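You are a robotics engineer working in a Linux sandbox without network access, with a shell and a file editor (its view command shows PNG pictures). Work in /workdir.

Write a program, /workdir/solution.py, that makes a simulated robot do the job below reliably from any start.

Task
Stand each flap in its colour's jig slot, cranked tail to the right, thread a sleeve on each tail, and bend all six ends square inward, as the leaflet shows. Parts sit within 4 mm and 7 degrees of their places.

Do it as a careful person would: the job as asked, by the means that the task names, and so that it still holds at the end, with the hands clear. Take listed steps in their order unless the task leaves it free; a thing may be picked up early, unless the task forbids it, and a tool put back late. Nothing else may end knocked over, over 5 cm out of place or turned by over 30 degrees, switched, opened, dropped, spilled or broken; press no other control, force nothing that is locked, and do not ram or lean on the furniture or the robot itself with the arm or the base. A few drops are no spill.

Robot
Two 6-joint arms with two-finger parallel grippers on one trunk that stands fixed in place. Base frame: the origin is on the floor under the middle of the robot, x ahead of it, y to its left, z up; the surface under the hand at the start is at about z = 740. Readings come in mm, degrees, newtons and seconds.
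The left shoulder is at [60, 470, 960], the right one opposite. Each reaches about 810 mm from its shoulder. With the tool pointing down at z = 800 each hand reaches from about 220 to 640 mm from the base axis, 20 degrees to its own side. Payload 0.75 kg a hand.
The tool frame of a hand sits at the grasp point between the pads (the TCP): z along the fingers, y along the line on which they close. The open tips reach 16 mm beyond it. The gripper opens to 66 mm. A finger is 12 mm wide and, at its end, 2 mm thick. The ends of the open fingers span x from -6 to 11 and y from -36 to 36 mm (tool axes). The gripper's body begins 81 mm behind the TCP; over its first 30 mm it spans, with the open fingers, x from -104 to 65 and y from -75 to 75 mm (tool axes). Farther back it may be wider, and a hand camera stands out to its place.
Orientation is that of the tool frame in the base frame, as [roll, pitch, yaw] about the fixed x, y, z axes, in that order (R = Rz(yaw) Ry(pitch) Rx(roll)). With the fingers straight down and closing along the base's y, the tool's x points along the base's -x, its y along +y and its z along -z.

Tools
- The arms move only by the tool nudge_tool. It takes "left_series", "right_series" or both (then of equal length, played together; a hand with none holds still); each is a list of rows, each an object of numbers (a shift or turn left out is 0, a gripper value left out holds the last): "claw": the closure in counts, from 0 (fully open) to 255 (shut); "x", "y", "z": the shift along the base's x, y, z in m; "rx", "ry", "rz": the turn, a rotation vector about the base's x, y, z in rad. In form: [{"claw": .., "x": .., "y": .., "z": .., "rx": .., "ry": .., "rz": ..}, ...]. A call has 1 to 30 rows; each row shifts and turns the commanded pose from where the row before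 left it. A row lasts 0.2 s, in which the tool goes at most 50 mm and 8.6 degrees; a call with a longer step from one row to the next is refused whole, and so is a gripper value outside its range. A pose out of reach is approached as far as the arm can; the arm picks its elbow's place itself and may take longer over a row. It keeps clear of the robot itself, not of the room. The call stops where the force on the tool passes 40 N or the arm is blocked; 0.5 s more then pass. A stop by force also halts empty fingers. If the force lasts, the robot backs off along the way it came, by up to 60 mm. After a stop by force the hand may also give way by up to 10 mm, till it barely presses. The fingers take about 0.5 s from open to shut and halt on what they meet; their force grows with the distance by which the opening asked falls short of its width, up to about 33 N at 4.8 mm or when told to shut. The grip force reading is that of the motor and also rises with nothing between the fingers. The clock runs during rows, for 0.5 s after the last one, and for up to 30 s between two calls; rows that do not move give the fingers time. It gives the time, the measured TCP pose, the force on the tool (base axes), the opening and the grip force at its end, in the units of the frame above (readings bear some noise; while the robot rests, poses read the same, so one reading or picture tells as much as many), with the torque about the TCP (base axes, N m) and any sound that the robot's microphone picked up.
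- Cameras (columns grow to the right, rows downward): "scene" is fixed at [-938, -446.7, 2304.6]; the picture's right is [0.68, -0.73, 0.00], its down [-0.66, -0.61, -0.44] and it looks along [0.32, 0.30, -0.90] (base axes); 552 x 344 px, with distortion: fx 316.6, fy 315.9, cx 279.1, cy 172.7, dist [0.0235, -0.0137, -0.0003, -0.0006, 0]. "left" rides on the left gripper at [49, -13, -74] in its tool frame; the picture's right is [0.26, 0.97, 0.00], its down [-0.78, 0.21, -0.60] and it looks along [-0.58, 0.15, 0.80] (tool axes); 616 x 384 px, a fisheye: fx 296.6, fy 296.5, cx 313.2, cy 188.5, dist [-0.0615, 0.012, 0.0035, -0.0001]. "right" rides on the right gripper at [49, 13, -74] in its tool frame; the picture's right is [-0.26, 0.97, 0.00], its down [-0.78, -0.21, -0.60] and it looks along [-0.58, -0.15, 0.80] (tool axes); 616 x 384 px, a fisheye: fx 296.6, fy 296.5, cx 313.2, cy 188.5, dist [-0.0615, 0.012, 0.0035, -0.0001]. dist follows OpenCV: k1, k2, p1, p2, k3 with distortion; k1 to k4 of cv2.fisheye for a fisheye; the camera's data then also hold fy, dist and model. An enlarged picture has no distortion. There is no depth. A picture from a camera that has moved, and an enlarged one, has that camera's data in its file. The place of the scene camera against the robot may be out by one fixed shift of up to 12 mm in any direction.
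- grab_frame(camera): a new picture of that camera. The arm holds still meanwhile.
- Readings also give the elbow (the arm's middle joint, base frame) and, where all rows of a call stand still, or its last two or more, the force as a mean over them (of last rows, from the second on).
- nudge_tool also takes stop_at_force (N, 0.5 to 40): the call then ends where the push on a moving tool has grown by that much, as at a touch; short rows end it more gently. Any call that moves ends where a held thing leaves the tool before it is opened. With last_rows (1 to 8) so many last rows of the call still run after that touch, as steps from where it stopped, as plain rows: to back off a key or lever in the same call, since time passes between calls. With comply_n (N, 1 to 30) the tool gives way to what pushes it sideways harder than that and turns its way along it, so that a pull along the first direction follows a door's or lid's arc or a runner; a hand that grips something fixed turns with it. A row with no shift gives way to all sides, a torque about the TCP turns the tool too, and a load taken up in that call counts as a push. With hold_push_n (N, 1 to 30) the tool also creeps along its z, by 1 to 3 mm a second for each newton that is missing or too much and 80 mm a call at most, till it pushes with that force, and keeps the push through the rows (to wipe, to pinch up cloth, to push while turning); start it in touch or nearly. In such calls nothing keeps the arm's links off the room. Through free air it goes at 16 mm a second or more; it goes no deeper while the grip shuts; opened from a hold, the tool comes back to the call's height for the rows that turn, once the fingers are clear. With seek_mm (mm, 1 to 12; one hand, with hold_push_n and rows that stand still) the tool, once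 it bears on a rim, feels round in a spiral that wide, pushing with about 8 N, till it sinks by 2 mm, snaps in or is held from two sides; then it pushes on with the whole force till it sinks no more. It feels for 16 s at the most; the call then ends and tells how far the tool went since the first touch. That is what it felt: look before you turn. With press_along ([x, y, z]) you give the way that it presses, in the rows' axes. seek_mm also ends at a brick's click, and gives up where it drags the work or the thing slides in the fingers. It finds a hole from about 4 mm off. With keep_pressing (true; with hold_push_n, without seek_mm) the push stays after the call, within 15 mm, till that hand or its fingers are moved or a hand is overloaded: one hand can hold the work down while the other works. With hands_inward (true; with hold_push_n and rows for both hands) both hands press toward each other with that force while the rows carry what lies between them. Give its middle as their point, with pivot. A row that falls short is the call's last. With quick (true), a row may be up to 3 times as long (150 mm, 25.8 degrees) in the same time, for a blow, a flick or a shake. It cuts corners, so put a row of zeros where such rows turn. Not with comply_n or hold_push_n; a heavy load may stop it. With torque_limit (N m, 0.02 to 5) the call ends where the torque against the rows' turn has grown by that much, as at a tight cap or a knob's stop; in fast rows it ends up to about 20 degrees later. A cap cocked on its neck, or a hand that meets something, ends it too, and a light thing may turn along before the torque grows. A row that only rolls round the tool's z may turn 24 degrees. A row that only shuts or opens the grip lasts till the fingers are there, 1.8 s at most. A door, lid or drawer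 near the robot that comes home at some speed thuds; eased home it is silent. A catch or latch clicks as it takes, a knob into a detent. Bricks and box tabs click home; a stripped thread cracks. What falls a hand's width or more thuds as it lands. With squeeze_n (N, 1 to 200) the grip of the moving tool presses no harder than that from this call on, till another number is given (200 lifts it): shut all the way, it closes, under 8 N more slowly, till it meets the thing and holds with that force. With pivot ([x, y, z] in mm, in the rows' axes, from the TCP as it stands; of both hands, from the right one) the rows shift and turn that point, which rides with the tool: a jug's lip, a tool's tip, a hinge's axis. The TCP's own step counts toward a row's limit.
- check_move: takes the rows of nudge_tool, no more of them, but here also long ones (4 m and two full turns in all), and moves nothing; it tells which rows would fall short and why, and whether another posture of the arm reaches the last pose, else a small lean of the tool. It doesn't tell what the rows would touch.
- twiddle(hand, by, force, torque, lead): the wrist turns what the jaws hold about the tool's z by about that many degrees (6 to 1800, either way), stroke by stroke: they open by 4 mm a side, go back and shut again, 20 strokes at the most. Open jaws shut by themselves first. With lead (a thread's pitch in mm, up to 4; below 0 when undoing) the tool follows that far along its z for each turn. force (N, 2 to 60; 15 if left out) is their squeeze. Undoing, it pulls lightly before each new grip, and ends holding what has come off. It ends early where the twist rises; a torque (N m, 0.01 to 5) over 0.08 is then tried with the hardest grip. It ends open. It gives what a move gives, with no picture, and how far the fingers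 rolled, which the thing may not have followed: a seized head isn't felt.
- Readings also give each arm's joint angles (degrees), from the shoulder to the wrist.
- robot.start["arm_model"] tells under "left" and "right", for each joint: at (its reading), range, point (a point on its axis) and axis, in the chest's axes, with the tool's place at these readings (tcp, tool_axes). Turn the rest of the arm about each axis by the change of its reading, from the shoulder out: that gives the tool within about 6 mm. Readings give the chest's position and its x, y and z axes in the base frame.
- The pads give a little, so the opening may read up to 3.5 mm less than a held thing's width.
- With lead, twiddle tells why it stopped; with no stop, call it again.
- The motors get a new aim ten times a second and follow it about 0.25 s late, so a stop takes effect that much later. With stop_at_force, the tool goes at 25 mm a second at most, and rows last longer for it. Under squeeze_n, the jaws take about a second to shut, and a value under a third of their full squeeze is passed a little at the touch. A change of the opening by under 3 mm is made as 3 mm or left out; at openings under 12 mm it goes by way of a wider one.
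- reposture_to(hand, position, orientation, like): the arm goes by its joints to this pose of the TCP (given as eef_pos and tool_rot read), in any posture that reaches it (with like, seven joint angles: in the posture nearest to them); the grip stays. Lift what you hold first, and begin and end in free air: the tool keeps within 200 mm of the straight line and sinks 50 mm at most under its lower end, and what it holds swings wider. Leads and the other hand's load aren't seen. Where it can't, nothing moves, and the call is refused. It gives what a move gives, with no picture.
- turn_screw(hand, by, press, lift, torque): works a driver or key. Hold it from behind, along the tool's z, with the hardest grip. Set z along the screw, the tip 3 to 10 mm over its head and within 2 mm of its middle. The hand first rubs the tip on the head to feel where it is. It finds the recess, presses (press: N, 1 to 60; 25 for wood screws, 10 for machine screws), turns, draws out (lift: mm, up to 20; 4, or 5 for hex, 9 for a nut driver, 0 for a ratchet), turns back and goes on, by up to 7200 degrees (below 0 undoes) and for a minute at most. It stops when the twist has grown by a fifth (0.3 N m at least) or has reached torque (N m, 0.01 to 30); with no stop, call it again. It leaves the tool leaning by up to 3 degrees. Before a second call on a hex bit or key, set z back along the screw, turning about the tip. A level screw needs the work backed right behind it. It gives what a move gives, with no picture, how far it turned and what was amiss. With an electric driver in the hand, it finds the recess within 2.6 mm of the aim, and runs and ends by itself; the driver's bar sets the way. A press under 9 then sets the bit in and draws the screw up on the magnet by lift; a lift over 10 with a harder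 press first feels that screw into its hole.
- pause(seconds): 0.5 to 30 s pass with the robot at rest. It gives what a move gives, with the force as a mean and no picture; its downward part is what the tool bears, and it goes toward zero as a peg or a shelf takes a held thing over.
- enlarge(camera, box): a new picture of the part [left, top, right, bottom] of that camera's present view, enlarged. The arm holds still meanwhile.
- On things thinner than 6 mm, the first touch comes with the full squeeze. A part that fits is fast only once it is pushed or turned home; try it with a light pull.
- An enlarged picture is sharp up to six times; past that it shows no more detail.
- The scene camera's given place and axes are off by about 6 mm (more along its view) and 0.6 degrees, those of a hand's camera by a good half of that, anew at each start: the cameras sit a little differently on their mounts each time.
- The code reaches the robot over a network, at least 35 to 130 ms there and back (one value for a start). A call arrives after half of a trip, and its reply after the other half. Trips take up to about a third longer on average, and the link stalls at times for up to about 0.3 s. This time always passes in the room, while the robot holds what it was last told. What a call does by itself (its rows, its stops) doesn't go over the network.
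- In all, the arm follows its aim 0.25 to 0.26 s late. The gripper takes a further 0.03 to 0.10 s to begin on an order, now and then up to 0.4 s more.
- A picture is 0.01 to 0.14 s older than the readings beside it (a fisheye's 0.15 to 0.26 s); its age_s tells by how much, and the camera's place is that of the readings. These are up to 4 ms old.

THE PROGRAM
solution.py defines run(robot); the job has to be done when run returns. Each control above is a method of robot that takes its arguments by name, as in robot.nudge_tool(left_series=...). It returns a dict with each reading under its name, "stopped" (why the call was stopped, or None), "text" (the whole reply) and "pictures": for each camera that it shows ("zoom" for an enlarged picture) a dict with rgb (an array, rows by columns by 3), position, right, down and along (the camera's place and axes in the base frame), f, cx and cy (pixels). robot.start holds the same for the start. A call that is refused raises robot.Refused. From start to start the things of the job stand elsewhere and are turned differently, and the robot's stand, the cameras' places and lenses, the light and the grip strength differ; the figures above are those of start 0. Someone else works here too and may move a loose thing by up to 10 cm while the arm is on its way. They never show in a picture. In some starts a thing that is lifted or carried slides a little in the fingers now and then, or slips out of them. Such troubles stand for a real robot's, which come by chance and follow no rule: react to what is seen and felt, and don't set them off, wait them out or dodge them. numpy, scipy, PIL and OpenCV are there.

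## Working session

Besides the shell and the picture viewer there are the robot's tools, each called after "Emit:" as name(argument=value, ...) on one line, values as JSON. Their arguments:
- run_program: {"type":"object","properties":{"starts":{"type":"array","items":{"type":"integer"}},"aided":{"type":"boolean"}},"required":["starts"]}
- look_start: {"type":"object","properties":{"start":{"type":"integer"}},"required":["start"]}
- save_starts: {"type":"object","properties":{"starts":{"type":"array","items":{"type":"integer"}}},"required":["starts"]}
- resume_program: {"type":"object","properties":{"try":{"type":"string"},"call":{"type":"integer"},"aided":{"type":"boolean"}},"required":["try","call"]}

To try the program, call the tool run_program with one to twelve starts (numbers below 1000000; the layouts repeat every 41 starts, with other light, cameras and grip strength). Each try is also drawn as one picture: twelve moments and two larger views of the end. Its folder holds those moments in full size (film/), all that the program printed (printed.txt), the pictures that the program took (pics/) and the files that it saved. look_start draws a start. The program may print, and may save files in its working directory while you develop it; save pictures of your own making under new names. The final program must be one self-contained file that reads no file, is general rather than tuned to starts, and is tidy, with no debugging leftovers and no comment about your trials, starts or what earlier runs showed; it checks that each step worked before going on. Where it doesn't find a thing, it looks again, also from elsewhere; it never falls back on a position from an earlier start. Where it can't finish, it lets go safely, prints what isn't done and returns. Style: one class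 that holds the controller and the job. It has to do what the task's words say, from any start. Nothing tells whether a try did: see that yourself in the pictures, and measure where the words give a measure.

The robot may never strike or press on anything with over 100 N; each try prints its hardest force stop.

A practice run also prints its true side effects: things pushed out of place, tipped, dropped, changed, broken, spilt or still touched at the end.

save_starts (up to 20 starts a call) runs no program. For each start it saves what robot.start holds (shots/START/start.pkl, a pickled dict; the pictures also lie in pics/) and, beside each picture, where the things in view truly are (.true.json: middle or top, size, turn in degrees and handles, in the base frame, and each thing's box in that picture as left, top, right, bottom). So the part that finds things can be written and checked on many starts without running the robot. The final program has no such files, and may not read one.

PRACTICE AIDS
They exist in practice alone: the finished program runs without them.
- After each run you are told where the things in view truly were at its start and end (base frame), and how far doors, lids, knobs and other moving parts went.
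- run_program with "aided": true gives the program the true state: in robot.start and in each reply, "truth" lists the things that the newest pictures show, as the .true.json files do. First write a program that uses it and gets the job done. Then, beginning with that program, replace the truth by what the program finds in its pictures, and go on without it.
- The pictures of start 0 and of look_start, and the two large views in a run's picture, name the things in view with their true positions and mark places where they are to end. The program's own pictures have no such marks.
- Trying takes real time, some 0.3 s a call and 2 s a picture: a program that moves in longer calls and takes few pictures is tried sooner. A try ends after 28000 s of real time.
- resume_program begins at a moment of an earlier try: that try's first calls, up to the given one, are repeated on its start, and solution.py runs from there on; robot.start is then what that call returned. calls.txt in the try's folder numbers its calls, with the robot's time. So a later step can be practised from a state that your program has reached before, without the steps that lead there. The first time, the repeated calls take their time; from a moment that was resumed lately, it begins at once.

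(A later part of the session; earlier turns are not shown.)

View /workdir/v.png

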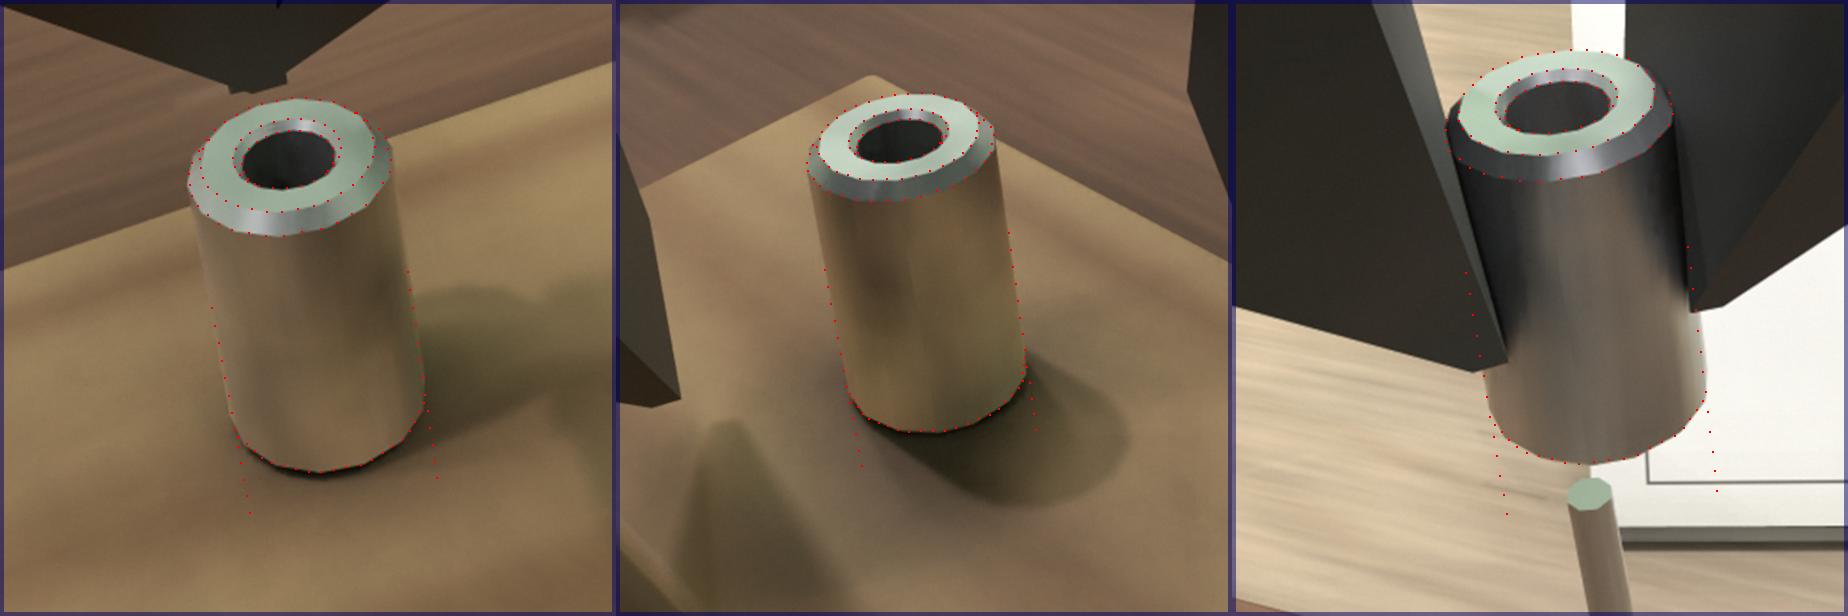

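```bash
cd /workdir; ls; wc -l job.py dev.py; cat job.py
```

```text
__pycache__
base.py
dev.py
fing.py
fing2.py
fit4.py
fitlib.py
geo.py
job.py
kin.py
mont.py
mv.py
off.py
old
ov.py
pics
poses.pkl
poses2.pkl
runs
sheet.py
sheetg.py
shots
solution.py
start0
t1.py
t2.py
t3.py
v.png
v2.png
  631 job.py
   59 dev.py
  690 total
"""Stand three flaps in their jig, thread a sleeve on each tail and bend the six ends inward.

Lengths are in mm. The work frame has its origin in the middle of the jig plate's top, x away
from the robot and z up. A hand's frame has the tool's axes and its origin between the fingertips.
A flap's frame has its origin in the middle of its foot, x toward the tail and z up.
"""
from types import SimpleNamespace

import cv2
import numpy as np
from numpy.linalg import inv, norm
from scipy.spatial.transform import Rotation

DEG = np.pi / 180


# ---------------------------------------------------------------- poses

def frame(p=(0, 0, 0), R=np.eye(3)):
    T = np.eye(4)
    T[:3, :3], T[:3, 3] = R, p
    return T


def shift(x=0, y=0, z=0):
    return frame((x, y, z))


def turn(axes, degrees):
    return frame(R=Rotation.from_euler(axes, degrees, degrees=True).as_matrix())


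def screw(x):
    """The pose for a shift x[:3] and a rotation vector x[3:6]."""
    return frame(x[:3], cv2.Rodrigues(np.array(x[3:6], float))[0])


def unscrew(T):
    return np.r_[T[:3, 3], Rotation.from_matrix(T[:3, :3]).as_rotvec()]


def carry(T, P):
    return np.asarray(P, float) @ T[:3, :3].T + T[:3, 3]


def unit(v):
    return v / np.maximum(norm(v, axis=-1, keepdims=True), 1e-9)


def pointing(place, heading, tilt):
    """A hand at a place that points along a heading, tilted up from straight down, camera below."""
    return frame(place) @ turn('z', heading) @ turn('y', 180 - tilt)


def spread(*sigmas):
    return np.diag(np.hstack(sigmas) ** 2)


def slopes(function, x, steps):
    """The Jacobian of a function by finite steps, one column for each row of steps."""
    base = function(x)
    return np.array([(function(x + 1e-3 * step) - base) * 1e3 for step in steps]).T


# ---------------------------------------------------------------- outlines
# An outline has a row for each sample of an edge or a wire: place (0:3), direction (3:6), the
# normals of the faces that meet there (6:12; zero if it shows all round) and the wire's radius (12).

def line(a, b, faces=((0, 0, 0), (0, 0, 0)), radius=0.0, step=3.0):
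    a, b = np.array(a, float), np.array(b, float)
    n = max(1, round(norm(b - a) / step))
    rest = np.r_[unit(b - a), faces[0], faces[1], radius]
    return np.c_[a + np.outer((np.arange(n) + 0.5) / n, b - a), np.tile(rest, (n, 1))]


def box(low, high, step=3.0):
    """The outline of a box that stands on something, or of a label if it is flat."""
    (x0, y0, z0), (x1, y1, z1) = low, high
    corners = [(x0, y0), (x1, y0), (x1, y1), (x0, y1)]
    sides = [(0, -1, 0), (1, 0, 0), (0, 1, 0), (-1, 0, 0)]
    rows = []
    for i, side in enumerate(sides):
        a, b = corners[i], corners[(i + 1) % 4]
        rows.append(line((*a, z1), (*b, z1), ((0, 0, 1), side), step=step))
        if z1 > z0:
            rows.append(line((*a, z0), (*b, z0), (side, side), step=step))
            rows.append(line((*a, z0), (*a, z1), (side, sides[i - 1]), step=step))
    return np.vstack(rows)


def wire(points, radius, step=2.0):
    """A wire through points (x, z) of a flap's plane."""
    return np.vstack([line((a[0], 0, a[1]), (b[0], 0, b[1]), radius=radius, step=step)
                      for a, b in zip(points, points[1:])])


def rim(height, radius, faces, count):
    """A circle round the z axis; faces are the upward and outward parts of the faces' normals there."""
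    angle = (np.arange(count) + 0.5) * 2 * np.pi / count
    out, up = np.c_[np.cos(angle), np.sin(angle), 0 * angle], np.tile((0, 0, 1.0), (count, 1))
    return np.c_[radius * out + height * up, np.cross(up, out), faces[0] * up, faces[1] * out, 0 * angle]


def placed(T, outline):
    turned = outline[:, 3:12].reshape(-1, 3) @ T[:3, :3].T
    return np.c_[carry(T, outline[:, :3]), turned.reshape(-1, 9), outline[:, 12]]


def in_sight(eye, outline, solids):
    """Which samples face the eye and lie behind none of the solids, each a pose and a box in it."""
    to_eye = unit(eye - outline[:, :3])
    facing = np.maximum((to_eye * outline[:, 6:9]).sum(1), (to_eye * outline[:, 9:12]).sum(1))
    seen = (facing > 0.08) | ~outline[:, 6:12].any(1)
    for pose, low, high in solids:
        origin = carry(inv(pose), eye)
        ray = carry(inv(pose), outline[:, :3]) - origin + 1e-9
        a, b = (np.add(low, 0.4) - origin) / ray, (np.subtract(high, 0.4) - origin) / ray
        near, far = np.minimum(a, b).max(1), np.maximum(a, b).min(1)
        seen &= (near > far) | (near > 1) | (far < 0)
    return seen


def finger_corners(width, side, back):
    """A finger's cross-section at some way back from its tip: inner and outer far, inner and outer near."""
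    inner, outer = width / 2 - 0.2 + 0.099 * back, width / 2 + 1.52 + 0.459 * back
    return np.array([(x, side * y, -back) for x in (-4.92 - 0.358 * back, 4.92 + 0.189 * back) for y in (inner, outer)])


def finger_outline(width):
    rows = []
    for side in (1, -1):
        tip, root = finger_corners(width, side, 0), finger_corners(width, side, 36)
        rows += [line(tip[0], root[0], step=1.5), line(tip[3], root[3], step=1.5),
                 line(tip[0], tip[2], step=0.7), line(tip[2], tip[3], step=0.8)]
    return np.vstack(rows)


# ---------------------------------------------------------------- fitting outlines to enlarged pictures

def pixels(pic, P):
    """Where points, given in the camera's axes, lie in the picture."""
    return P[..., :2] / np.maximum(P[..., 2:3], 1.0) * pic.f + pic.centre


def drawn(pic, outline):
    """Pixels, normals and half widths of an outline given in the camera's axes."""
    uv = pixels(pic, outline[:, :3])
    normal = unit(pixels(pic, outline[:, :3] + 0.1 * outline[:, 3:6]) - uv)[:, ::-1] * (1, -1)
    across = unit(np.cross(outline[:, :3], outline[:, 3:6])) * outline[:, 12:]
    return uv, normal, np.abs(((pixels(pic, outline[:, :3] + across) - uv) * normal).sum(1))


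def sample(image, uv, border=cv2.BORDER_REPLICATE):
    grid = np.asarray(uv, np.float32).reshape(len(uv), -1, 2)
    out = cv2.remap(image, grid[..., 0], grid[..., 1], cv2.INTER_LINEAR, borderMode=border)
    return out.reshape(uv.shape[:-1] + image.shape[2:])


def unmasked(pic, uv):
    return sample(pic.free, uv, cv2.BORDER_CONSTANT) > 0.5


def tones(rgb):
    """Log brightness and two colour contrasts, so that light and shade matter little."""
    r, g, b = cv2.split(np.log(cv2.GaussianBlur(rgb.astype(np.float32), (0, 0), 0.8) + 25))
    return np.dstack([(r + g + b) / 3, 1.2 * (r - b), 2 * g - r - b])


def responses(pic, uv, normal, half, offsets):
    """How much the picture looks like each sample's edge or wire at each offset along its normal."""
    along = normal[:, ::-1] * (1, -1)

    def contrast(at):
        middle = uv[:, None] + at[..., None] * normal[:, None]
        change = sum(side * sample(pic.tones, middle + (k * along + side * normal)[:, None])
                     for k in (-2, 0, 2) for side in (1, -1))
        return norm(change, axis=-1) / 3

    half = np.where(half > 0, np.maximum(half, 1.2), 0)[:, None]
    first = contrast(offsets - half)
    return np.sqrt(first * contrast(offsets + half)) if half.any() else first


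def match(pic, outline, reach):
    """The nearest good match across each sample: its pixel, the normal and a weight."""
    uv, normal, half = drawn(pic, outline)
    step = max(0.5, reach / 16)
    offsets = np.arange(-16, 17) * step
    r = responses(pic, uv, normal, half, offsets)
    peak = np.pad((r[:, 1:-1] >= r[:, :-2]) & (r[:, 1:-1] > r[:, 2:]), ((0, 0), (1, 1)))
    merit = peak * r / (r + 0.25) * np.exp(-0.5 * (offsets / (0.6 * reach)) ** 2)
    i, k = np.arange(len(uv)), np.clip(merit.argmax(1), 1, len(offsets) - 2)
    a, b, c = r[i, k - 1], r[i, k], r[i, k + 1]
    found = uv + (offsets[k] + step * np.clip(0.5 * (a - c) / np.minimum(a - 2 * b + c, -1e-6), -0.5, 0.5))[:, None] * normal
    return found, normal, (merit[i, k] > 0) * unmasked(pic, uv) * unmasked(pic, found) * b ** 2 / (b ** 2 + 0.08 ** 2)


def peaks(score, count, size):
    """The indices of the highest local maxima of a 2-D array."""
    tops = np.argwhere(score >= cv2.dilate(score, np.ones((size, size))))
    return tops[np.argsort(-score[tuple(tops.T)])[:count]]


def best_shifts(pic, outline, reach, count):
    """The shifts of a whole outline in the picture that lay it best on edges."""
    uv, normal, half = drawn(pic, outline[::max(1, len(outline) // 300)])
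    offsets = np.arange(-int(1.5 * reach), int(1.5 * reach) + 1.0)
    r = responses(pic, uv, normal, half, offsets)
    r = cv2.GaussianBlur(r / (r + 0.15), (0, 0), sigmaX=2.0, sigmaY=0.01)
    grid = np.stack(np.meshgrid(*[np.arange(-reach, reach + 1, 2.0)] * 2), -1)
    index = np.clip(np.rint(grid @ normal.T - offsets[0]).astype(int), 0, len(offsets) - 1)
    score = r[np.arange(len(uv)), index].mean(-1) * (1 - 0.15 * (norm(grid, axis=-1) / reach) ** 2)
    return [grid[i, j] for i, j in peaks(score, count, 5)]


def fit(pic, model, cov, tries=3):
    """Fit an outline, given in the camera's axes by model(x), to a picture; x is 0 within cov beforehand.

    The result has x, its covariance, the share of the unmasked samples that lie on edges and their count.
    """
    root, zero = np.linalg.cholesky(cov), np.zeros(len(cov))
    eye = np.eye(len(cov))
    first = model(zero)
    best = SimpleNamespace(x=zero, cov=cov, share=0.0, count=0, merit=-np.inf, outline=first)
    keep = (first[:, 2] > 15) & (np.abs(pixels(pic, first[:, :3]) / len(pic.rgb) - 0.5).max(1) < 0.65)
    shown = unmasked(pic, pixels(pic, first[:, :3]))[keep]
    if shown.sum() < 8:
        return best

    def spots(y):
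        return pixels(pic, model(root @ y)[keep, :3])

    def step(y, found, normal, weight, reach):
        def misses(y):
            return ((spots(y) - found) * normal).sum(1)
        miss, jacobian, change = misses(y), slopes(misses, y, eye), zero
        for part in (2, 3, 4, 5):
            w = weight / (1 + ((miss + jacobian @ change) / max(reach / part, 0.6)) ** 2) ** 2 / max(reach / 3, 1.5) ** 2
            information = jacobian.T @ (jacobian * w[:, None]) + eye
            change = -np.linalg.solve(information, jacobian.T @ (w * miss) + y)
        return y + change, information, np.abs(miss + jacobian @ change)

    motion = slopes(lambda y: spots(y)[shown].ravel(), zero, eye)
    doubt = 3 * np.sqrt(2 * np.mean((motion ** 2).sum(1)))
    reaches = [r for r in (20, 14, 10) if r < doubt / 2] + [7, 5, 3, 3]
    for offset in best_shifts(pic, first[keep][shown], np.clip(doubt, 6, 110), tries):
        y = np.linalg.solve(motion.T @ motion + eye * shown.sum(), motion.T @ np.tile(offset, shown.sum()))
        for reach in reaches:
            found, normal, weight = match(pic, model(root @ y)[keep], reach)
            y, information, miss = step(y, found, normal, weight, reach)
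        count = unmasked(pic, spots(y)).sum()
        share = (weight * (miss < 1.5)).sum() / max(count, 0.7 * shown.sum())
        merit = share - 0.003 * y @ y
        if merit > best.merit:
            best = SimpleNamespace(x=root @ y, cov=root @ inv(information) @ root.T, share=share, count=count,
                                   merit=merit, outline=model(root @ y)[keep])
    return best


# ---------------------------------------------------------------- the things of the job

SLOTS = [shift(0, y, 4) @ turn('z', -90) for y in (130, 0, -130)]
RACKS = [shift(-30, y, -12) for y in (260, 325, 390)]
SLOT_DEPTH = 30
SOLIDS = ([(shift(), (-44.7, -194.6, -12), (44.7, 194.6, 0)), (shift(-30, -330), (-17.7, -90, -12), (17.7, 90, -2))]
          + [(slot, (-52, -12, -4), (52, 12, SLOT_DEPTH)) for slot in SLOTS]
          + [(rack, (-50, -8.8, 0), (50, 8.8, 22)) for rack in RACKS])
LABEL = (-30, -38, -4), (30, -17, -4)
FURNITURE = np.vstack([placed(pose, box(low, high)) for pose, low, high in SOLIDS]
                      + [placed(slot, box(*LABEL)) for slot in SLOTS]
                      + [box((-190, -440, -12), (130, 440, -12), step=12)])

WIRE = 0.95
MESH = (-42, -2, 0), (42, 2, 78)
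FRAME = np.vstack([wire([(-40, 106), (-40, 16), (-15, 1), (20, 1), (40, 12), (40, 75.7), (34.7, 83.5), (50, 92.5), (50, 124)], WIRE),
                   wire([(-38, 76.5), (38, 76.5)], 0.6, step=3.175)])
END_LENGTH = 32.4
PIVOTS = {'tail': (50, 0, 124), 'leg': (-40, 0, 106)}
END = np.vstack([wire([(0, 0), (0, END_LENGTH - 1)], WIRE), rim(END_LENGTH, WIRE, (1, 1), 10)])
FLAP = np.vstack([FRAME] + [placed(frame(pivot), END) for pivot in PIVOTS.values()])

SLEEVE_HEIGHT, SLEEVE_RADIUS = 15, 4.42
SLEEVE_PLACES = [(-30, y, -2) for y in (-270, -330, -390)]


def sleeve_outline(eye):
    """A sleeve's outline as seen from an eye in its own frame, which has its origin in the middle of its foot."""
    out = unit(np.array([eye[1], -eye[0], 0])) * SLEEVE_RADIUS
    sides = [line(s * out + (0, 0, 0.7), s * out + (0, 0, SLEEVE_HEIGHT - 0.7), step=0.6) for s in (1, -1)]
    top, foot = rim(SLEEVE_HEIGHT - 0.7, SLEEVE_RADIUS, (1, 0), 40), rim(0.7, SLEEVE_RADIUS, (0, 1), 60)
    return np.vstack(sides + [top, foot, rim(SLEEVE_HEIGHT - 0.4, 2.0, (1, 0), 20)])


# ---------------------------------------------------------------- the robot

JOINTS = [0, 1, 3, 4, 5, 6]
TIP = shift(4, 0, 15.7)
MASSES = np.array([0, 0.8, 0.35, 0.35, 0.1, 0.75])
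SAG = np.array([0, 0.16, 0.19, 0.3, 0.2, 0]) * DEG
FRICTION = np.array([0.3, 0.55, 0.5, 0.2, 0.2, 0.35]) * DEG
LOCAL_ERROR = spread([0.7] * 3, [0.25 * DEG] * 3)
ARM_ERROR = spread([1 * DEG] * 3, [2.2 * DEG] * 3, [0.3 * DEG] * 3, [1 * DEG] * 3, [1] * 3, [0.35 * DEG] * 3, np.diag(LOCAL_ERROR) ** 0.5)
GRIPS = {'left': pointing((-25, 0, 48), 0, 45), 'right': pointing((25, 0, 48), 180, 45)}


class Trouble(Exception):
    """A step did not work."""


class FlapJob:
    """Drives the two arms by what their cameras see.

    The readings miss the true hands by degrees, so a Kalman filter keeps the work frame's pose and, for
    each arm, joint offsets, give under gravity, a fixed error of the hand and an error that holds only
    near the present posture. Every picture of the jig, racks or strip corrects it.
    """

    def __init__(self, robot):
        self.robot, self.reading = robot, robot.start
        self.left, self.right = self.new_arm('left', 6), self.new_arm('right', 30)
        self.work, self.state, self.cov = shift(), np.zeros(54), np.zeros((54, 54))
        self.flaps = [rack @ turn('x', -3) for rack in RACKS]

    # ------------------------------------------------------------ kinematics

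    def new_arm(self, name, first):
        start, model = self.robot.start, self.robot.start['arm_model'][name]
        chest, lens = np.array(start['chest position']), start['pictures'][name]
< truncated lines 362-392 >
...ts.sum(1)[:, None] * points
        return axes[:, 1] * moments[:, 0] - axes[:, 0] * moments[:, 1]

    def solve(self, arm, forward, goal, q):
        """The joint angles near q at which forward(q) is the goal in the base frame, or None."""
        for _ in range(60):
            now, (_, axes, points) = forward(q), self.chain(arm, q)
            error = np.r_[goal[:3, 3] - now[:3, 3], 200 * unscrew(goal @ inv(now))[3:]]
            if norm(error) < 0.01:
                return q
            jacobian = np.vstack([np.cross(axes, now[:3, 3] - points).T, 200 * axes.T])
            change = np.linalg.solve(jacobian.T @ jacobian + np.eye(6), jacobian.T @ error)
            q = q + change * min(1, 0.3 / np.abs(change).max())
        return None

    def joints(self, arm):
        """The joint angles as read, refined by the finer reading of the pose."""
        q = np.radians(self.reading[arm.name + '_joint angles'])[JOINTS]
        tcp, axes, points = self.chain(arm, q)
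        read = self.read_pose(arm.name)
        jacobian = np.vstack([np.cross(axes, tcp[:3, 3] - points).T, 100 * axes.T])
        error = np.r_[read[:3, 3] - tcp[:3, 3], 100 * unscrew(read @ inv(tcp))[3:]]
        return q + np.linalg.solve(jacobian.T @ jacobian + 50 ** 2 * np.eye(6), jacobian.T @ error)

    def work_frame(self, state=None):
        return self.work @ screw((self.state if state is None else state)[:6])

    def hand(self, arm, q=None, state=None):
        """Where the hand truly is in the work frame."""
        q, state = self.joints(arm) if q is None else q, self.state if state is None else state
        offset, give, fixed, local = state[arm.errors].reshape(4, 6)
        tcp = self.chain(arm, q + offset + give * self.loads(arm, q))[0]
        return inv(self.work_frame(state)) @ tcp @ TIP @ screw(fixed + local)

    def joints_for(self, arm, goal, q=None):
        """The readings at which the hand is at a goal in the work frame, or None if it is out of reach."""
        work = self.work_frame()
        q = self.solve(arm, lambda q: work @ self.hand(arm, q), work @ goal, self.joints(arm) if q is None else q)
        if q is None or (q < arm.limits[:, 0] + 2 * DEG).any() or (q > arm.limits[:, 1] - 2 * DEG).any():
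            return None
        points = self.chain(arm, q)[2]
        return q if norm(points[4] - points[1]) < 598 and abs(q[4]) > 10 * DEG else None

    # ------------------------------------------------------------ moving

    def call(self, tool, **arguments):
        try:
            reply = getattr(self.robot, tool)(**arguments)
        except self.robot.Refused as refusal:
            raise Trouble(f'the robot refused a move: {refusal}')
        if 't' in reply:
            self.reading = reply
        return reply

    def reposture(self, arm, q):
        """Go by the joints to a posture in free air; this also makes the commanded pose known."""
        aim = q - SAG * self.loads(arm, q)
        tcp = self.chain(arm, aim)[0]
        angles = Rotation.from_matrix(tcp[:3, :3]).as_euler('xyz', degrees=True)
        arm.command = None
        reply = self.call('reposture_to', hand=arm.name, position=tcp[:3, 3].tolist(), orientation=angles.tolist(),
                          like=np.insert(aim / DEG, 2, 0).tolist())
        if reply['stopped']:
            raise Trouble(f'the {arm.name} arm was stopped: {reply["stopped"]}')
        arm.command = aim

    def play(self, arm, aims, **options):
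        """Send the motors through a list of aims, a row for each."""
        rows, last = [], self.chain(arm, arm.command)[0]
        for aim in aims:
            tcp = self.chain(arm, aim)[0]
            step, rotation = tcp[:3, 3] - last[:3, 3], unscrew(tcp @ inv(last))[3:]
            parts = int(max(norm(step) / 48, norm(rotation) / (8.4 * DEG))) + 1
            rows += [dict(zip(('x', 'y', 'z', 'rx', 'ry', 'rz'), (np.r_[step / 1000, rotation] / parts).tolist()))] * parts
            last = tcp
        arm.command = None
        for i in range(0, len(rows), 30):
            reply = self.call('nudge_tool', **{arm.name + '_series': rows[i:i + 30]}, **options)
            if reply['stopped']:
                raise Trouble(f'the {arm.name} arm was stopped: {reply["stopped"]}')
        arm.command = aims[-1]

    def follow(self, arm, path, **options):
        """Move through joint readings, leading each joint by its sag and friction, and rest unstrained."""
        if arm.command is None:
            self.reposture(arm, self.joints(arm))
        aims, last, way = [], self.joints(arm), np.zeros(6)
        for q in path:
            moves = np.abs(q - last) > 0.15 * DEG
            way, last = np.where(moves, np.sign(q - last), way), np.where(moves, q, last)
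            rest = q - SAG * self.loads(arm, q) - arm.bias.mean(0)
            aims.append(rest + way * (FRICTION + (arm.bias[0] - arm.bias[1]) / 2))
        self.play(arm, aims + [aims[-1], aims[-1], rest], **options)
        self.landed(arm, path[-1], way)

    def landed(self, arm, q, way):
        miss = np.clip(self.joints(arm) - q, -0.5 * DEG, 0.5 * DEG)
        arm.bias += 0.3 * miss * np.array([way < 0, way > 0])

    def move(self, arm, *goals, pace=30, **options):
        """Move the hand in straight lines through goals in the work frame, at most pace mm in a row."""
        path, q, now = [], self.joints(arm), self.hand(arm)
        for goal in goals:
            step, rotation = goal[:3, 3] - now[:3, 3], unscrew(goal @ inv(now))[3:]
            count = int(max(norm(step), 270 * norm(rotation)) * 1.3 / pace) + 1
            for t in np.arange(1, count + 1) / count:
                t -= 0.3 * np.sin(2 * np.pi * t) / (2 * np.pi)
                q = self.joints_for(arm, frame(now[:3, 3] + t * step, cv2.Rodrigues(t * rotation)[0] @ now[:3, :3]), q)
                if q is None:
                    raise Trouble(f'a place is out of the {arm.name} arm\'s reach')
                path.append(q)
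            now = goal
        self.follow(arm, path, **options)

    def grip(self, arm, width, **options):
        claw = int(round(255 * (1 - width / 66)))
        self.call('nudge_tool', **{arm.name + '_series': [{'claw': claw}] * 3}, **options)
        return self.width(arm)

    # ------------------------------------------------------------ seeing

    def camera(self, arm):
        return self.hand(arm) @ arm.mount

    def picture(self, arm, ray, half):
        """An enlarged square picture round a ray in the camera's axes, with the fingers masked."""
        lens, angle = arm.lens, np.arctan2(norm(ray[:2]), ray[2])
        bent = angle * np.polyval([*lens['dist'][::-1], 1], angle ** 2) * unit(ray[:2])
        middle = np.array([lens['cx'], lens['cy']]) + lens['f'] * bent
        u, v = np.clip(np.rint(middle), half, np.array(lens['rgb'].shape[1::-1]) - half).astype(int).tolist()
        zoom = self.call('enlarge', camera=arm.name, box=[u - half, v - half, u + half, v + half])['pictures']['zoom']
        pic = SimpleNamespace(rgb=zoom['rgb'], tones=tones(zoom['rgb']), f=zoom['f'], centre=np.array([zoom['cx'], zoom['cy']]))
        free = np.pad(np.ones(np.subtract(pic.rgb.shape[:2], 8), np.float32), 4)
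        for side in (1, -1):
            corners = np.vstack([finger_corners(self.width(arm), side, back) for back in (0, 72)])
            hull = cv2.convexHull(np.rint(pixels(pic, carry(inv(arm.mount), corners))).astype(np.int32))
            cv2.fillConvexPoly(free, hull, 0)
            cv2.polylines(free, [hull], True, 0, 8)
        pic.free = free
        return pic

    def picture_of(self, arm, point, half):
        return self.picture(arm, carry(inv(self.camera(arm)), point), half)

    def calibrate_mount(self, arm):
        """Find the camera's place on the hand from the outline of the fingers."""
        cov = spread([3] * 3, [0.3 * DEG] * 3)
        for width, half in ((66, 170), (30, 100)):
            self.grip(arm, width)
            pic = self.picture(arm, carry(inv(arm.mount), (-3, 0, -5)), half)
            pic.free[4:-4, 4:-4] = 1
            outline = finger_outline(self.width(arm))
            found = fit(pic, lambda x: placed(inv(arm.mount @ screw(x)), outline), cov)
            if found.share < 0.45:
                raise Trouble(f'the {arm.name} fingers cannot be made out')
            arm.mount, cov = arm.mount @ screw(found.x), found.cov + spread([0.2] * 3, [0.02 * DEG] * 3)
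        self.grip(arm, 66)

    def solids(self, but=None):
        return SOLIDS + [(flap, *MESH) for i, flap in enumerate(self.flaps) if i != but]

    def fit_furniture(self, arm, pic):
        """Fit the fixed things to a picture; the result has the filter's state as it would be after that."""
        q, state, cov = self.joints(arm), self.state.copy(), self.cov.copy()
        memory = 0.95 * np.exp(-norm(q - arm.looked) / (25 * DEG))
        state[arm.local] *= memory
        cov[arm.local] *= memory
        cov[:, arm.local] *= memory
        cov[arm.local, arm.local] += (1 - memory ** 2) * LOCAL_ERROR
        camera = self.hand(arm, q, state) @ arm.mount
        jacobian = slopes(lambda s: unscrew(inv(camera) @ self.hand(arm, q, s) @ arm.mount), state, np.eye(len(state)))
        expected = jacobian @ cov @ jacobian.T
        outline = FURNITURE[in_sight(camera[:3, 3], FURNITURE, self.solids())]
        found = fit(pic, lambda x: placed(inv(camera @ screw(x)), outline), expected)
        gain = cov @ jacobian.T @ inv(expected)
        state += gain @ found.x
        for _ in range(2):
            state += gain @ unscrew(inv(self.hand(arm, q, state) @ arm.mount) @ camera @ screw(found.x))
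        found.state, found.state_cov = state, cov - gain @ (expected - found.cov) @ gain.T
        return found

    def orient(self, arm, point, half=120):
        """Look toward a point and correct the filter by the fixed things in view; tell if they were seen."""
        found = self.fit_furniture(arm, self.picture_of(arm, point, half))
        if found.share < 0.4 or found.count < 60:
            return False
        self.state, self.cov, arm.looked = found.state, found.state_cov, self.joints(arm)
        return True

    def fit_thing(self, arm, pic, pose, outline, cov, solids=()):
        """Fit an outline that stands near a pose in the work frame; the result has its true pose."""
        camera = self.camera(arm)
        outline = outline[in_sight(camera[:3, 3], placed(pose, outline), solids)]
        found = fit(pic, lambda x: placed(inv(camera) @ pose @ screw(x), outline), cov)
        found.pose = pose @ screw(found.x)
        return found

    def viewpoint(self, arm, point, heading, tilt, distance):
        """The hand's pose from which its camera sees a point clear of the fingers."""
        pose = pointing(point, heading, tilt)
        return pose @ frame(-arm.mount[:3, 3] - distance * unit(np.array([-0.27, 0, 1])))

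    def likely_jigs(self, arm, pic):
        """The jig's poses in the base frame at which the fixed things' edges best agree with a picture."""
        dx, dy = (cv2.Sobel(pic.tones, cv2.CV_32F, *order) / 4 for order in ((1, 0), (0, 1)))
        across = np.array([norm(np.cos(a) * dx + np.sin(a) * dy, axis=-1) for a in np.arange(12) * np.pi / 12], np.float32)
        edges = np.maximum(across - 1.5 * np.roll(across, 6, 0), 0)
        edges = np.array([cv2.GaussianBlur(cv2.dilate(e / (e + 0.2), np.ones((5, 5))), (0, 0), 2) for e in edges])
        edges = (edges - np.array([cv2.GaussianBlur(e, (0, 0), 12) for e in edges])) * pic.free
        camera = self.chain(arm, self.joints(arm))[0] @ TIP @ arm.mount
        outline = FURNITURE[in_sight(np.array([-200, 0, 400]), FURNITURE, SOLIDS)][::4]
        xs, ys, yaws = np.arange(320, 700, 6.0), np.arange(-520, 160, 6.0), np.arange(-24, 25, 4.0)
        score = np.zeros((len(yaws), len(xs), len(ys)), np.float32)
        for k, yaw in enumerate(yaws):
            for i, x in enumerate(xs):
                seen = placed(inv(camera) @ shift(x, 0, 770) @ turn('z', yaw), outline)
                P = seen[:, :3] + ys[:, None, None] * camera[1, :3]
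                uv = pixels(pic, P)
                along = pixels(pic, P + seen[:, 3:6]) - uv
                way = np.rint(np.arctan2(along[..., 1], along[..., 0]) * 12 / np.pi + 6).astype(int) % 12
                u, v = np.clip(np.rint(uv), 0, len(pic.rgb) - 1).astype(int).transpose(2, 0, 1)
                score[k, i] = edges[way, v, u].mean(1)
        return [shift(xs[i], ys[j], 770) @ turn('z', yaws[score[:, i, j].argmax()]) for i, j in peaks(score.max(0), 4, 7)]

    def find_jig(self):
        arm = self.right
        self.cov[:6, :6] = spread(30, 30, 3, 0.1 * DEG, 0.1 * DEG, 4 * DEG)
        self.cov[self.left.errors, self.left.errors] = self.cov[arm.errors, arm.errors] = ARM_ERROR
        for place in ((390, -250, 1090), (440, -160, 1100), (350, -350, 1100), (400, -60, 1100)):
            self.work = shift()
            self.move(arm, pointing(place, 0, 12))
            pic, tried = self.picture(arm, np.array([0, 0, 1.0]), 190), []
            for self.work in self.likely_jigs(arm, pic):
                tried.append((self.fit_furniture(arm, pic), self.work))
            found, self.work = max(tried, key=lambda pair: pair[0].merit)
            if found.share > 0.4 and found.count > 300:
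                self.state, self.cov, arm.looked = found.state, found.state_cov, self.joints(arm)
                return
        raise Trouble('the jig is not to be seen')

    def from_base(self, pose):
        return inv(self.work_frame()) @ pose

    def outward(self, arm, point):
        """The heading in the work frame from an arm's shoulder to a point."""
        way = point - carry(inv(self.work_frame()), arm.points[1])
        return np.arctan2(way[1], way[0]) / DEG

    def park(self, arm):
        side = 1 if arm is self.left else -1
        self.move(arm, self.from_base(pointing((330, side * 330, 1050), 0, 10)))

    def tour(self, arm, views):
        """Calibrate an arm by looking at the fixed things from several sides."""
        good = 0
        for point, heading, tilt, distance in views:
            goal = self.viewpoint(arm, point, heading, tilt, distance)
            if self.joints_for(arm, goal) is not None:
                self.move(arm, goal)
                good += self.orient(arm, point, 150)
        if good < 2:
            raise Trouble(f'the {arm.name} camera cannot make out the jig and racks')

    def prepare(self):
        for arm in (self.left, self.right):
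            self.park(arm)
            self.calibrate_mount(arm)
        self.find_jig()
        self.tour(self.right, [((0, 0, 10), 0, 15, 380), ((0, 100, 10), 35, 30, 380), ((0, 0, 10), 85, 35, 380),
                               ((0, -130, 10), 40, 15, 320), ((0, -200, 0), -20, 15, 340)])
        self.park(self.right)
        self.tour(self.left, [((-20, 230, 0), -40, 30, 430), ((-10, 130, 10), -80, 35, 450), ((-30, 300, 0), -55, 25, 380),
                              ((-30, 300, 0), -10, 25, 380)])
```

```bash
cd /workdir; cat dev.py; cat ov.py; cat off.py; cat t3.py
```

```text
import sys,os,pickle,time,traceback
sys.path.insert(0,'/workdir')
import job
from job import *
np.set_printoptions(precision=2,suppress=True,linewidth=200)
def overlay(pic,O,txt=''):
    im=np.ascontiguousarray(pic.rgb[:,:,::-1]).copy()
    im[pic.free<.5]=im[pic.free<.5]//2+np.array([50,0,0],np.uint8)
    if len(O):
      uv,n,h=drawn(pic,O)
      for s in(-1,1):
        for u,v in np.rint(uv+s*h[:,None]*n).astype(int):
            if 0<=u<im.shape[1]-1 and 0<=v<im.shape[0]-1: im[v:v+2,u:u+2]=(0,0,255)
    im=im[::-1,::-1].copy(); cv2.putText(im,txt,(4,18),0,.6,(0,255,255),2)
    return im
LOG=None
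def log(*a):
    global LOG
    if LOG is None: LOG=open('log.txt','w')
    print(*a,file=LOG,flush=True)
_fit=job.fit
def fit(pic,model,cov,*a,**k):
    t=time.time(); r=_fit(pic,model,cov,*a,**k)
    who=sys._getframe(1).f_code.co_name; who2=sys._getframe(2).f_code.co_name
    sc=np.where(np.diag(cov)<.2**2,1/DEG,1); sc[:3]=1
    log(f'  fit p{pic.n} {who}<{who2} share {r.share:.2f} n {r.count} chi {r.x@inv(cov)@r.x:.0f} x',r.x*sc,'sd',np.sqrt(np.diag(r.cov))*sc,f'{time.time()-t:.1f}s')
    pic.k=getattr(pic,'k',-1)+1
    os.makedirs('o',exist_ok=True); cv2.imwrite(f'o/{pic.n:03d}_{pic.k}.jpg',overlay(pic,r.outline,f'{pic.n} {who2} {r.share:.2f}'),[1,88])
    return r
job.fit=fit
def pose6(T): return np.r_[T[:3,3],Rotation.from_matrix(T[:3,:3]).as_euler('xyz',degrees=True)]
class Dev(FlapJob):
    calls=0; npic=0
    def call(s,tool,**a):
        r=super().call(tool,**a); s.calls+=1
        if r.get('stopped'): log('STOPPED',s.calls,r['text'][:600])
        return r
    def picture(s,arm,ray,half):
        p=super().picture(arm,ray,half); p.n=s.npic; s.npic+=1
        os.makedirs('p',exist_ok=True)
        pickle.dump(dict(rgb=p.rgb,f=p.f,centre=p.centre,free=p.free.astype(bool),hand=s.hand(arm),mount=arm.mount,arm=arm.name,q=s.joints(arm),width=s.width(arm),flaps=s.flaps,call=s.calls),open(f'p/{p.n:03d}.pkl','wb'))
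        return p
    def landed(s,arm,q,way):
        now=s.joints(arm); e=s.hand(arm,now)[:3,3]-s.hand(arm,q)[:3,3]
        log(f'move c{s.calls} t{s.reading["t"]:.0f}',arm.name,sys._getframe(3).f_code.co_name,'at',s.hand(arm)[:3,3].round(1),'err',e.round(1),'q',(now/DEG).round(0),'dq',(now-q)/DEG,'F',s.reading[arm.name+'_wrist_force'],'w',s.width(arm))
        with open('moves.pkl','ab') as f: pickle.dump((arm.name,q,now,way,s.loads(arm,q),arm.bias.copy(),SAG,FRICTION),f)
        super().landed(arm,q,way)
    def grip(s,arm,width,**k):
        w=super().grip(arm,width,**k); log(f'grip c{s.calls}',arm.name,width,'->',w,s.reading[arm.name+'_finger_force'],s.reading[arm.name+'_wrist_force']); return w
    def report(s):
        log('work',pose6(s.work_frame()))
        for a in(s.left,s.right):
            e=s.state[a.errors].reshape(4,6); log(a.name,'off',e[0]/DEG,'give',e[1]/DEG,'fixed',e[2,:3],e[2,3:]/DEG,'mount',a.mount[:3,3],'bias',a.bias.ravel()/DEG)
    def save(s,tag):
        d={k:v for k,v in s.__dict__.items() if k!='robot'}
        pickle.dump(d,open(f'cp_{tag}.pkl','wb')); log('CHECKPOINT',tag,'call',s.calls); print('checkpoint',tag,s.calls)
    @classmethod
    def load(c,robot,f):
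        s=c.__new__(c); s.__dict__.update(pickle.load(open(f,'rb'))); s.robot=robot; return s
import sys,glob,cv2,numpy as np
# ov.py run cols scale [numbers or ranges]
run=glob.glob(f'runs/{sys.argv[1]}*')[0]; cols=int(sys.argv[2]); sc=float(sys.argv[3]); fs=[]
for a in sys.argv[4:] or ['0-999']:
    if a[0] in'rg':
        import pickle
        lo,hi=(a[1:].split('-')*2)[:2]
        for n in range(int(lo),int(hi)+1):
            im=pickle.load(open(f'{run}/p/{n:03d}.pkl','rb'))['rgb'][::-1,::-1,::-1].copy()
            if a[0]=='g': im=(255*(im/255.)**.6).astype(np.uint8)
            cv2.putText(im,str(n),(4,18),0,.6,(0,255,255),2); fs.append(im)
        continue
    lo,hi=(a.split('-')*2)[:2]
    fs+=[cv2.imread(f) for f in sorted(glob.glob(run+'/o/*.jpg')) if int(lo)<=int(f.split('/')[-1][:3])<=int(hi)]
ims=[cv2.resize(f,None,fx=sc,fy=sc,interpolation=cv2.INTER_AREA if sc<1 else cv2.INTER_CUBIC) for f in fs]
ims+=[ims[0]*0]*(-len(ims)%cols)
cv2.imwrite('v.png',np.vstack([np.hstack(ims[i:i+cols]) for i in range(0,len(ims),cols)]))
from dev import *
import dev,glob
fit=dev._fit
def loadp(run,n):
    d=pickle.load(open(glob.glob(f'runs/{run}*')[0]+f'/p/{n:03d}.pkl','rb')); p=SimpleNamespace(**d); p.free=p.free.astype(np.float32); p.tones=tones(p.rgb); p.C=p.hand@p.mount; p.n=n; return p
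from off import *
from scipy.optimize import least_squares
def ring(radius,height,faces,sides=12,per=3):
    rows=[]
    for k in range(sides):
        T=turn('z',360*k/sides); c,s=np.cos(np.pi/sides)*radius,np.sin(np.pi/sides)*radius
        rows.append(placed(T,line((c,-s,height),(c,s,height),[(f[0],0,f[1]) for f in faces],step=2*s/per)))
    return np.vstack(rows)
def sleeve(g,eye):
    R,H,c0,c1,r1,r2,r3,c3=g
    V=np.array([(R*np.cos(a),R*np.sin(a),0) for a in (np.arange(12)+.5)*np.pi/6])
    a=np.cross(V[:,:2]-eye[:2],-eye[:2])/((V[:,:2]-eye[:2])@-eye[:2])
    sides=[line(V[k]+(0,0,1),V[k]+(0,0,14),step=1) for k in(a.argmin(),a.argmax())]
    return np.vstack(sides+[ring(R,c0,((1,0),(1,0)),per=4),ring(R,H-c1,((1,0),(.7,.7))),ring(r1,H,((0,1),(0,1))),ring(r2,H,((0,1),(0,1)),per=2),ring(r3,H-c3,((-.7,.7),(-1,0)),per=2)])
g=np.array([4.5,15,.7,.7,3.8,2.5,2,.5])
ps=[];Vs=[]
for run,n in(('015',37),('015',39),('015',40),('016',35),('016',37),('016',39),('016',40),('016',41),('016',46)):
    p=loadp(run,n); p.free[4:-4,4:-4]=1
    V0=frame(SLEEVE_PLACES[0]) if n<40 or run=='015' else p.hand@frame((4.76,0,6.95),Rotation.from_euler('xyz',[152.51,-12.75,-112.57],degrees=True).as_matrix())
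    best=None
    for roll in(0,10,20):
        V=V0@turn('z',roll); eye=carry(inv(V),p.C[:3,3]); O=sleeve(g,eye); O=O[in_sight(eye,O,[])]
        r=fit(p,lambda x:placed(inv(p.C)@V@screw(x),O),spread(1.5,1.5,1,1*DEG,1*DEG,5*DEG))
        if best is None or r.merit>best[0].merit: best=(r,V@screw(r.x),roll)
    print(run,n,best[0].share,best[0].x*[1,1,1,57,57,57],best[2]); ps.append(p); Vs.append(best[1])
for reach in(6,4,3,3):
    eyes=[carry(inv(V),p.C[:3,3]) for p,V in zip(ps,Vs)]; K=[in_sight(e,sleeve(g,e),[]) for e in eyes]
    M=[match(p,placed(inv(p.C)@V,sleeve(g,e)[k]),reach) for p,V,e,k in zip(ps,Vs,eyes,K)]
    def res(y):
        gg=np.r_[4.5,y[:7]]
        return np.concatenate([np.sqrt(w)*((pixels(p,carry(inv(p.C)@V@screw(y[7+6*i:13+6*i]),sleeve(gg,e)[k,:3]))-a)*n).sum(1) for i,(p,V,e,k,(a,n,w)) in enumerate(zip(ps,Vs,eyes,K,M))])
    y=least_squares(res,np.r_[g[1:],np.zeros(6*len(ps))],loss='cauchy',f_scale=.6,x_scale='jac',max_nfev=8).x; g[1:]=y[:7]; Vs=[V@screw(y[7+6*i:13+6*i]) for i,V in enumerate(Vs)]
    print(g,np.median(np.abs(res(y))))
for p,V in zip(ps,Vs): print(pose6(V),pose6(inv(p.hand)@V))
cv2.imwrite('v.png',np.hstack([overlay(p,placed(inv(p.C)@V,sleeve(g,e)[k])) for p,V,e,k in list(zip(ps,Vs,eyes,K))[2::3]]))
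```

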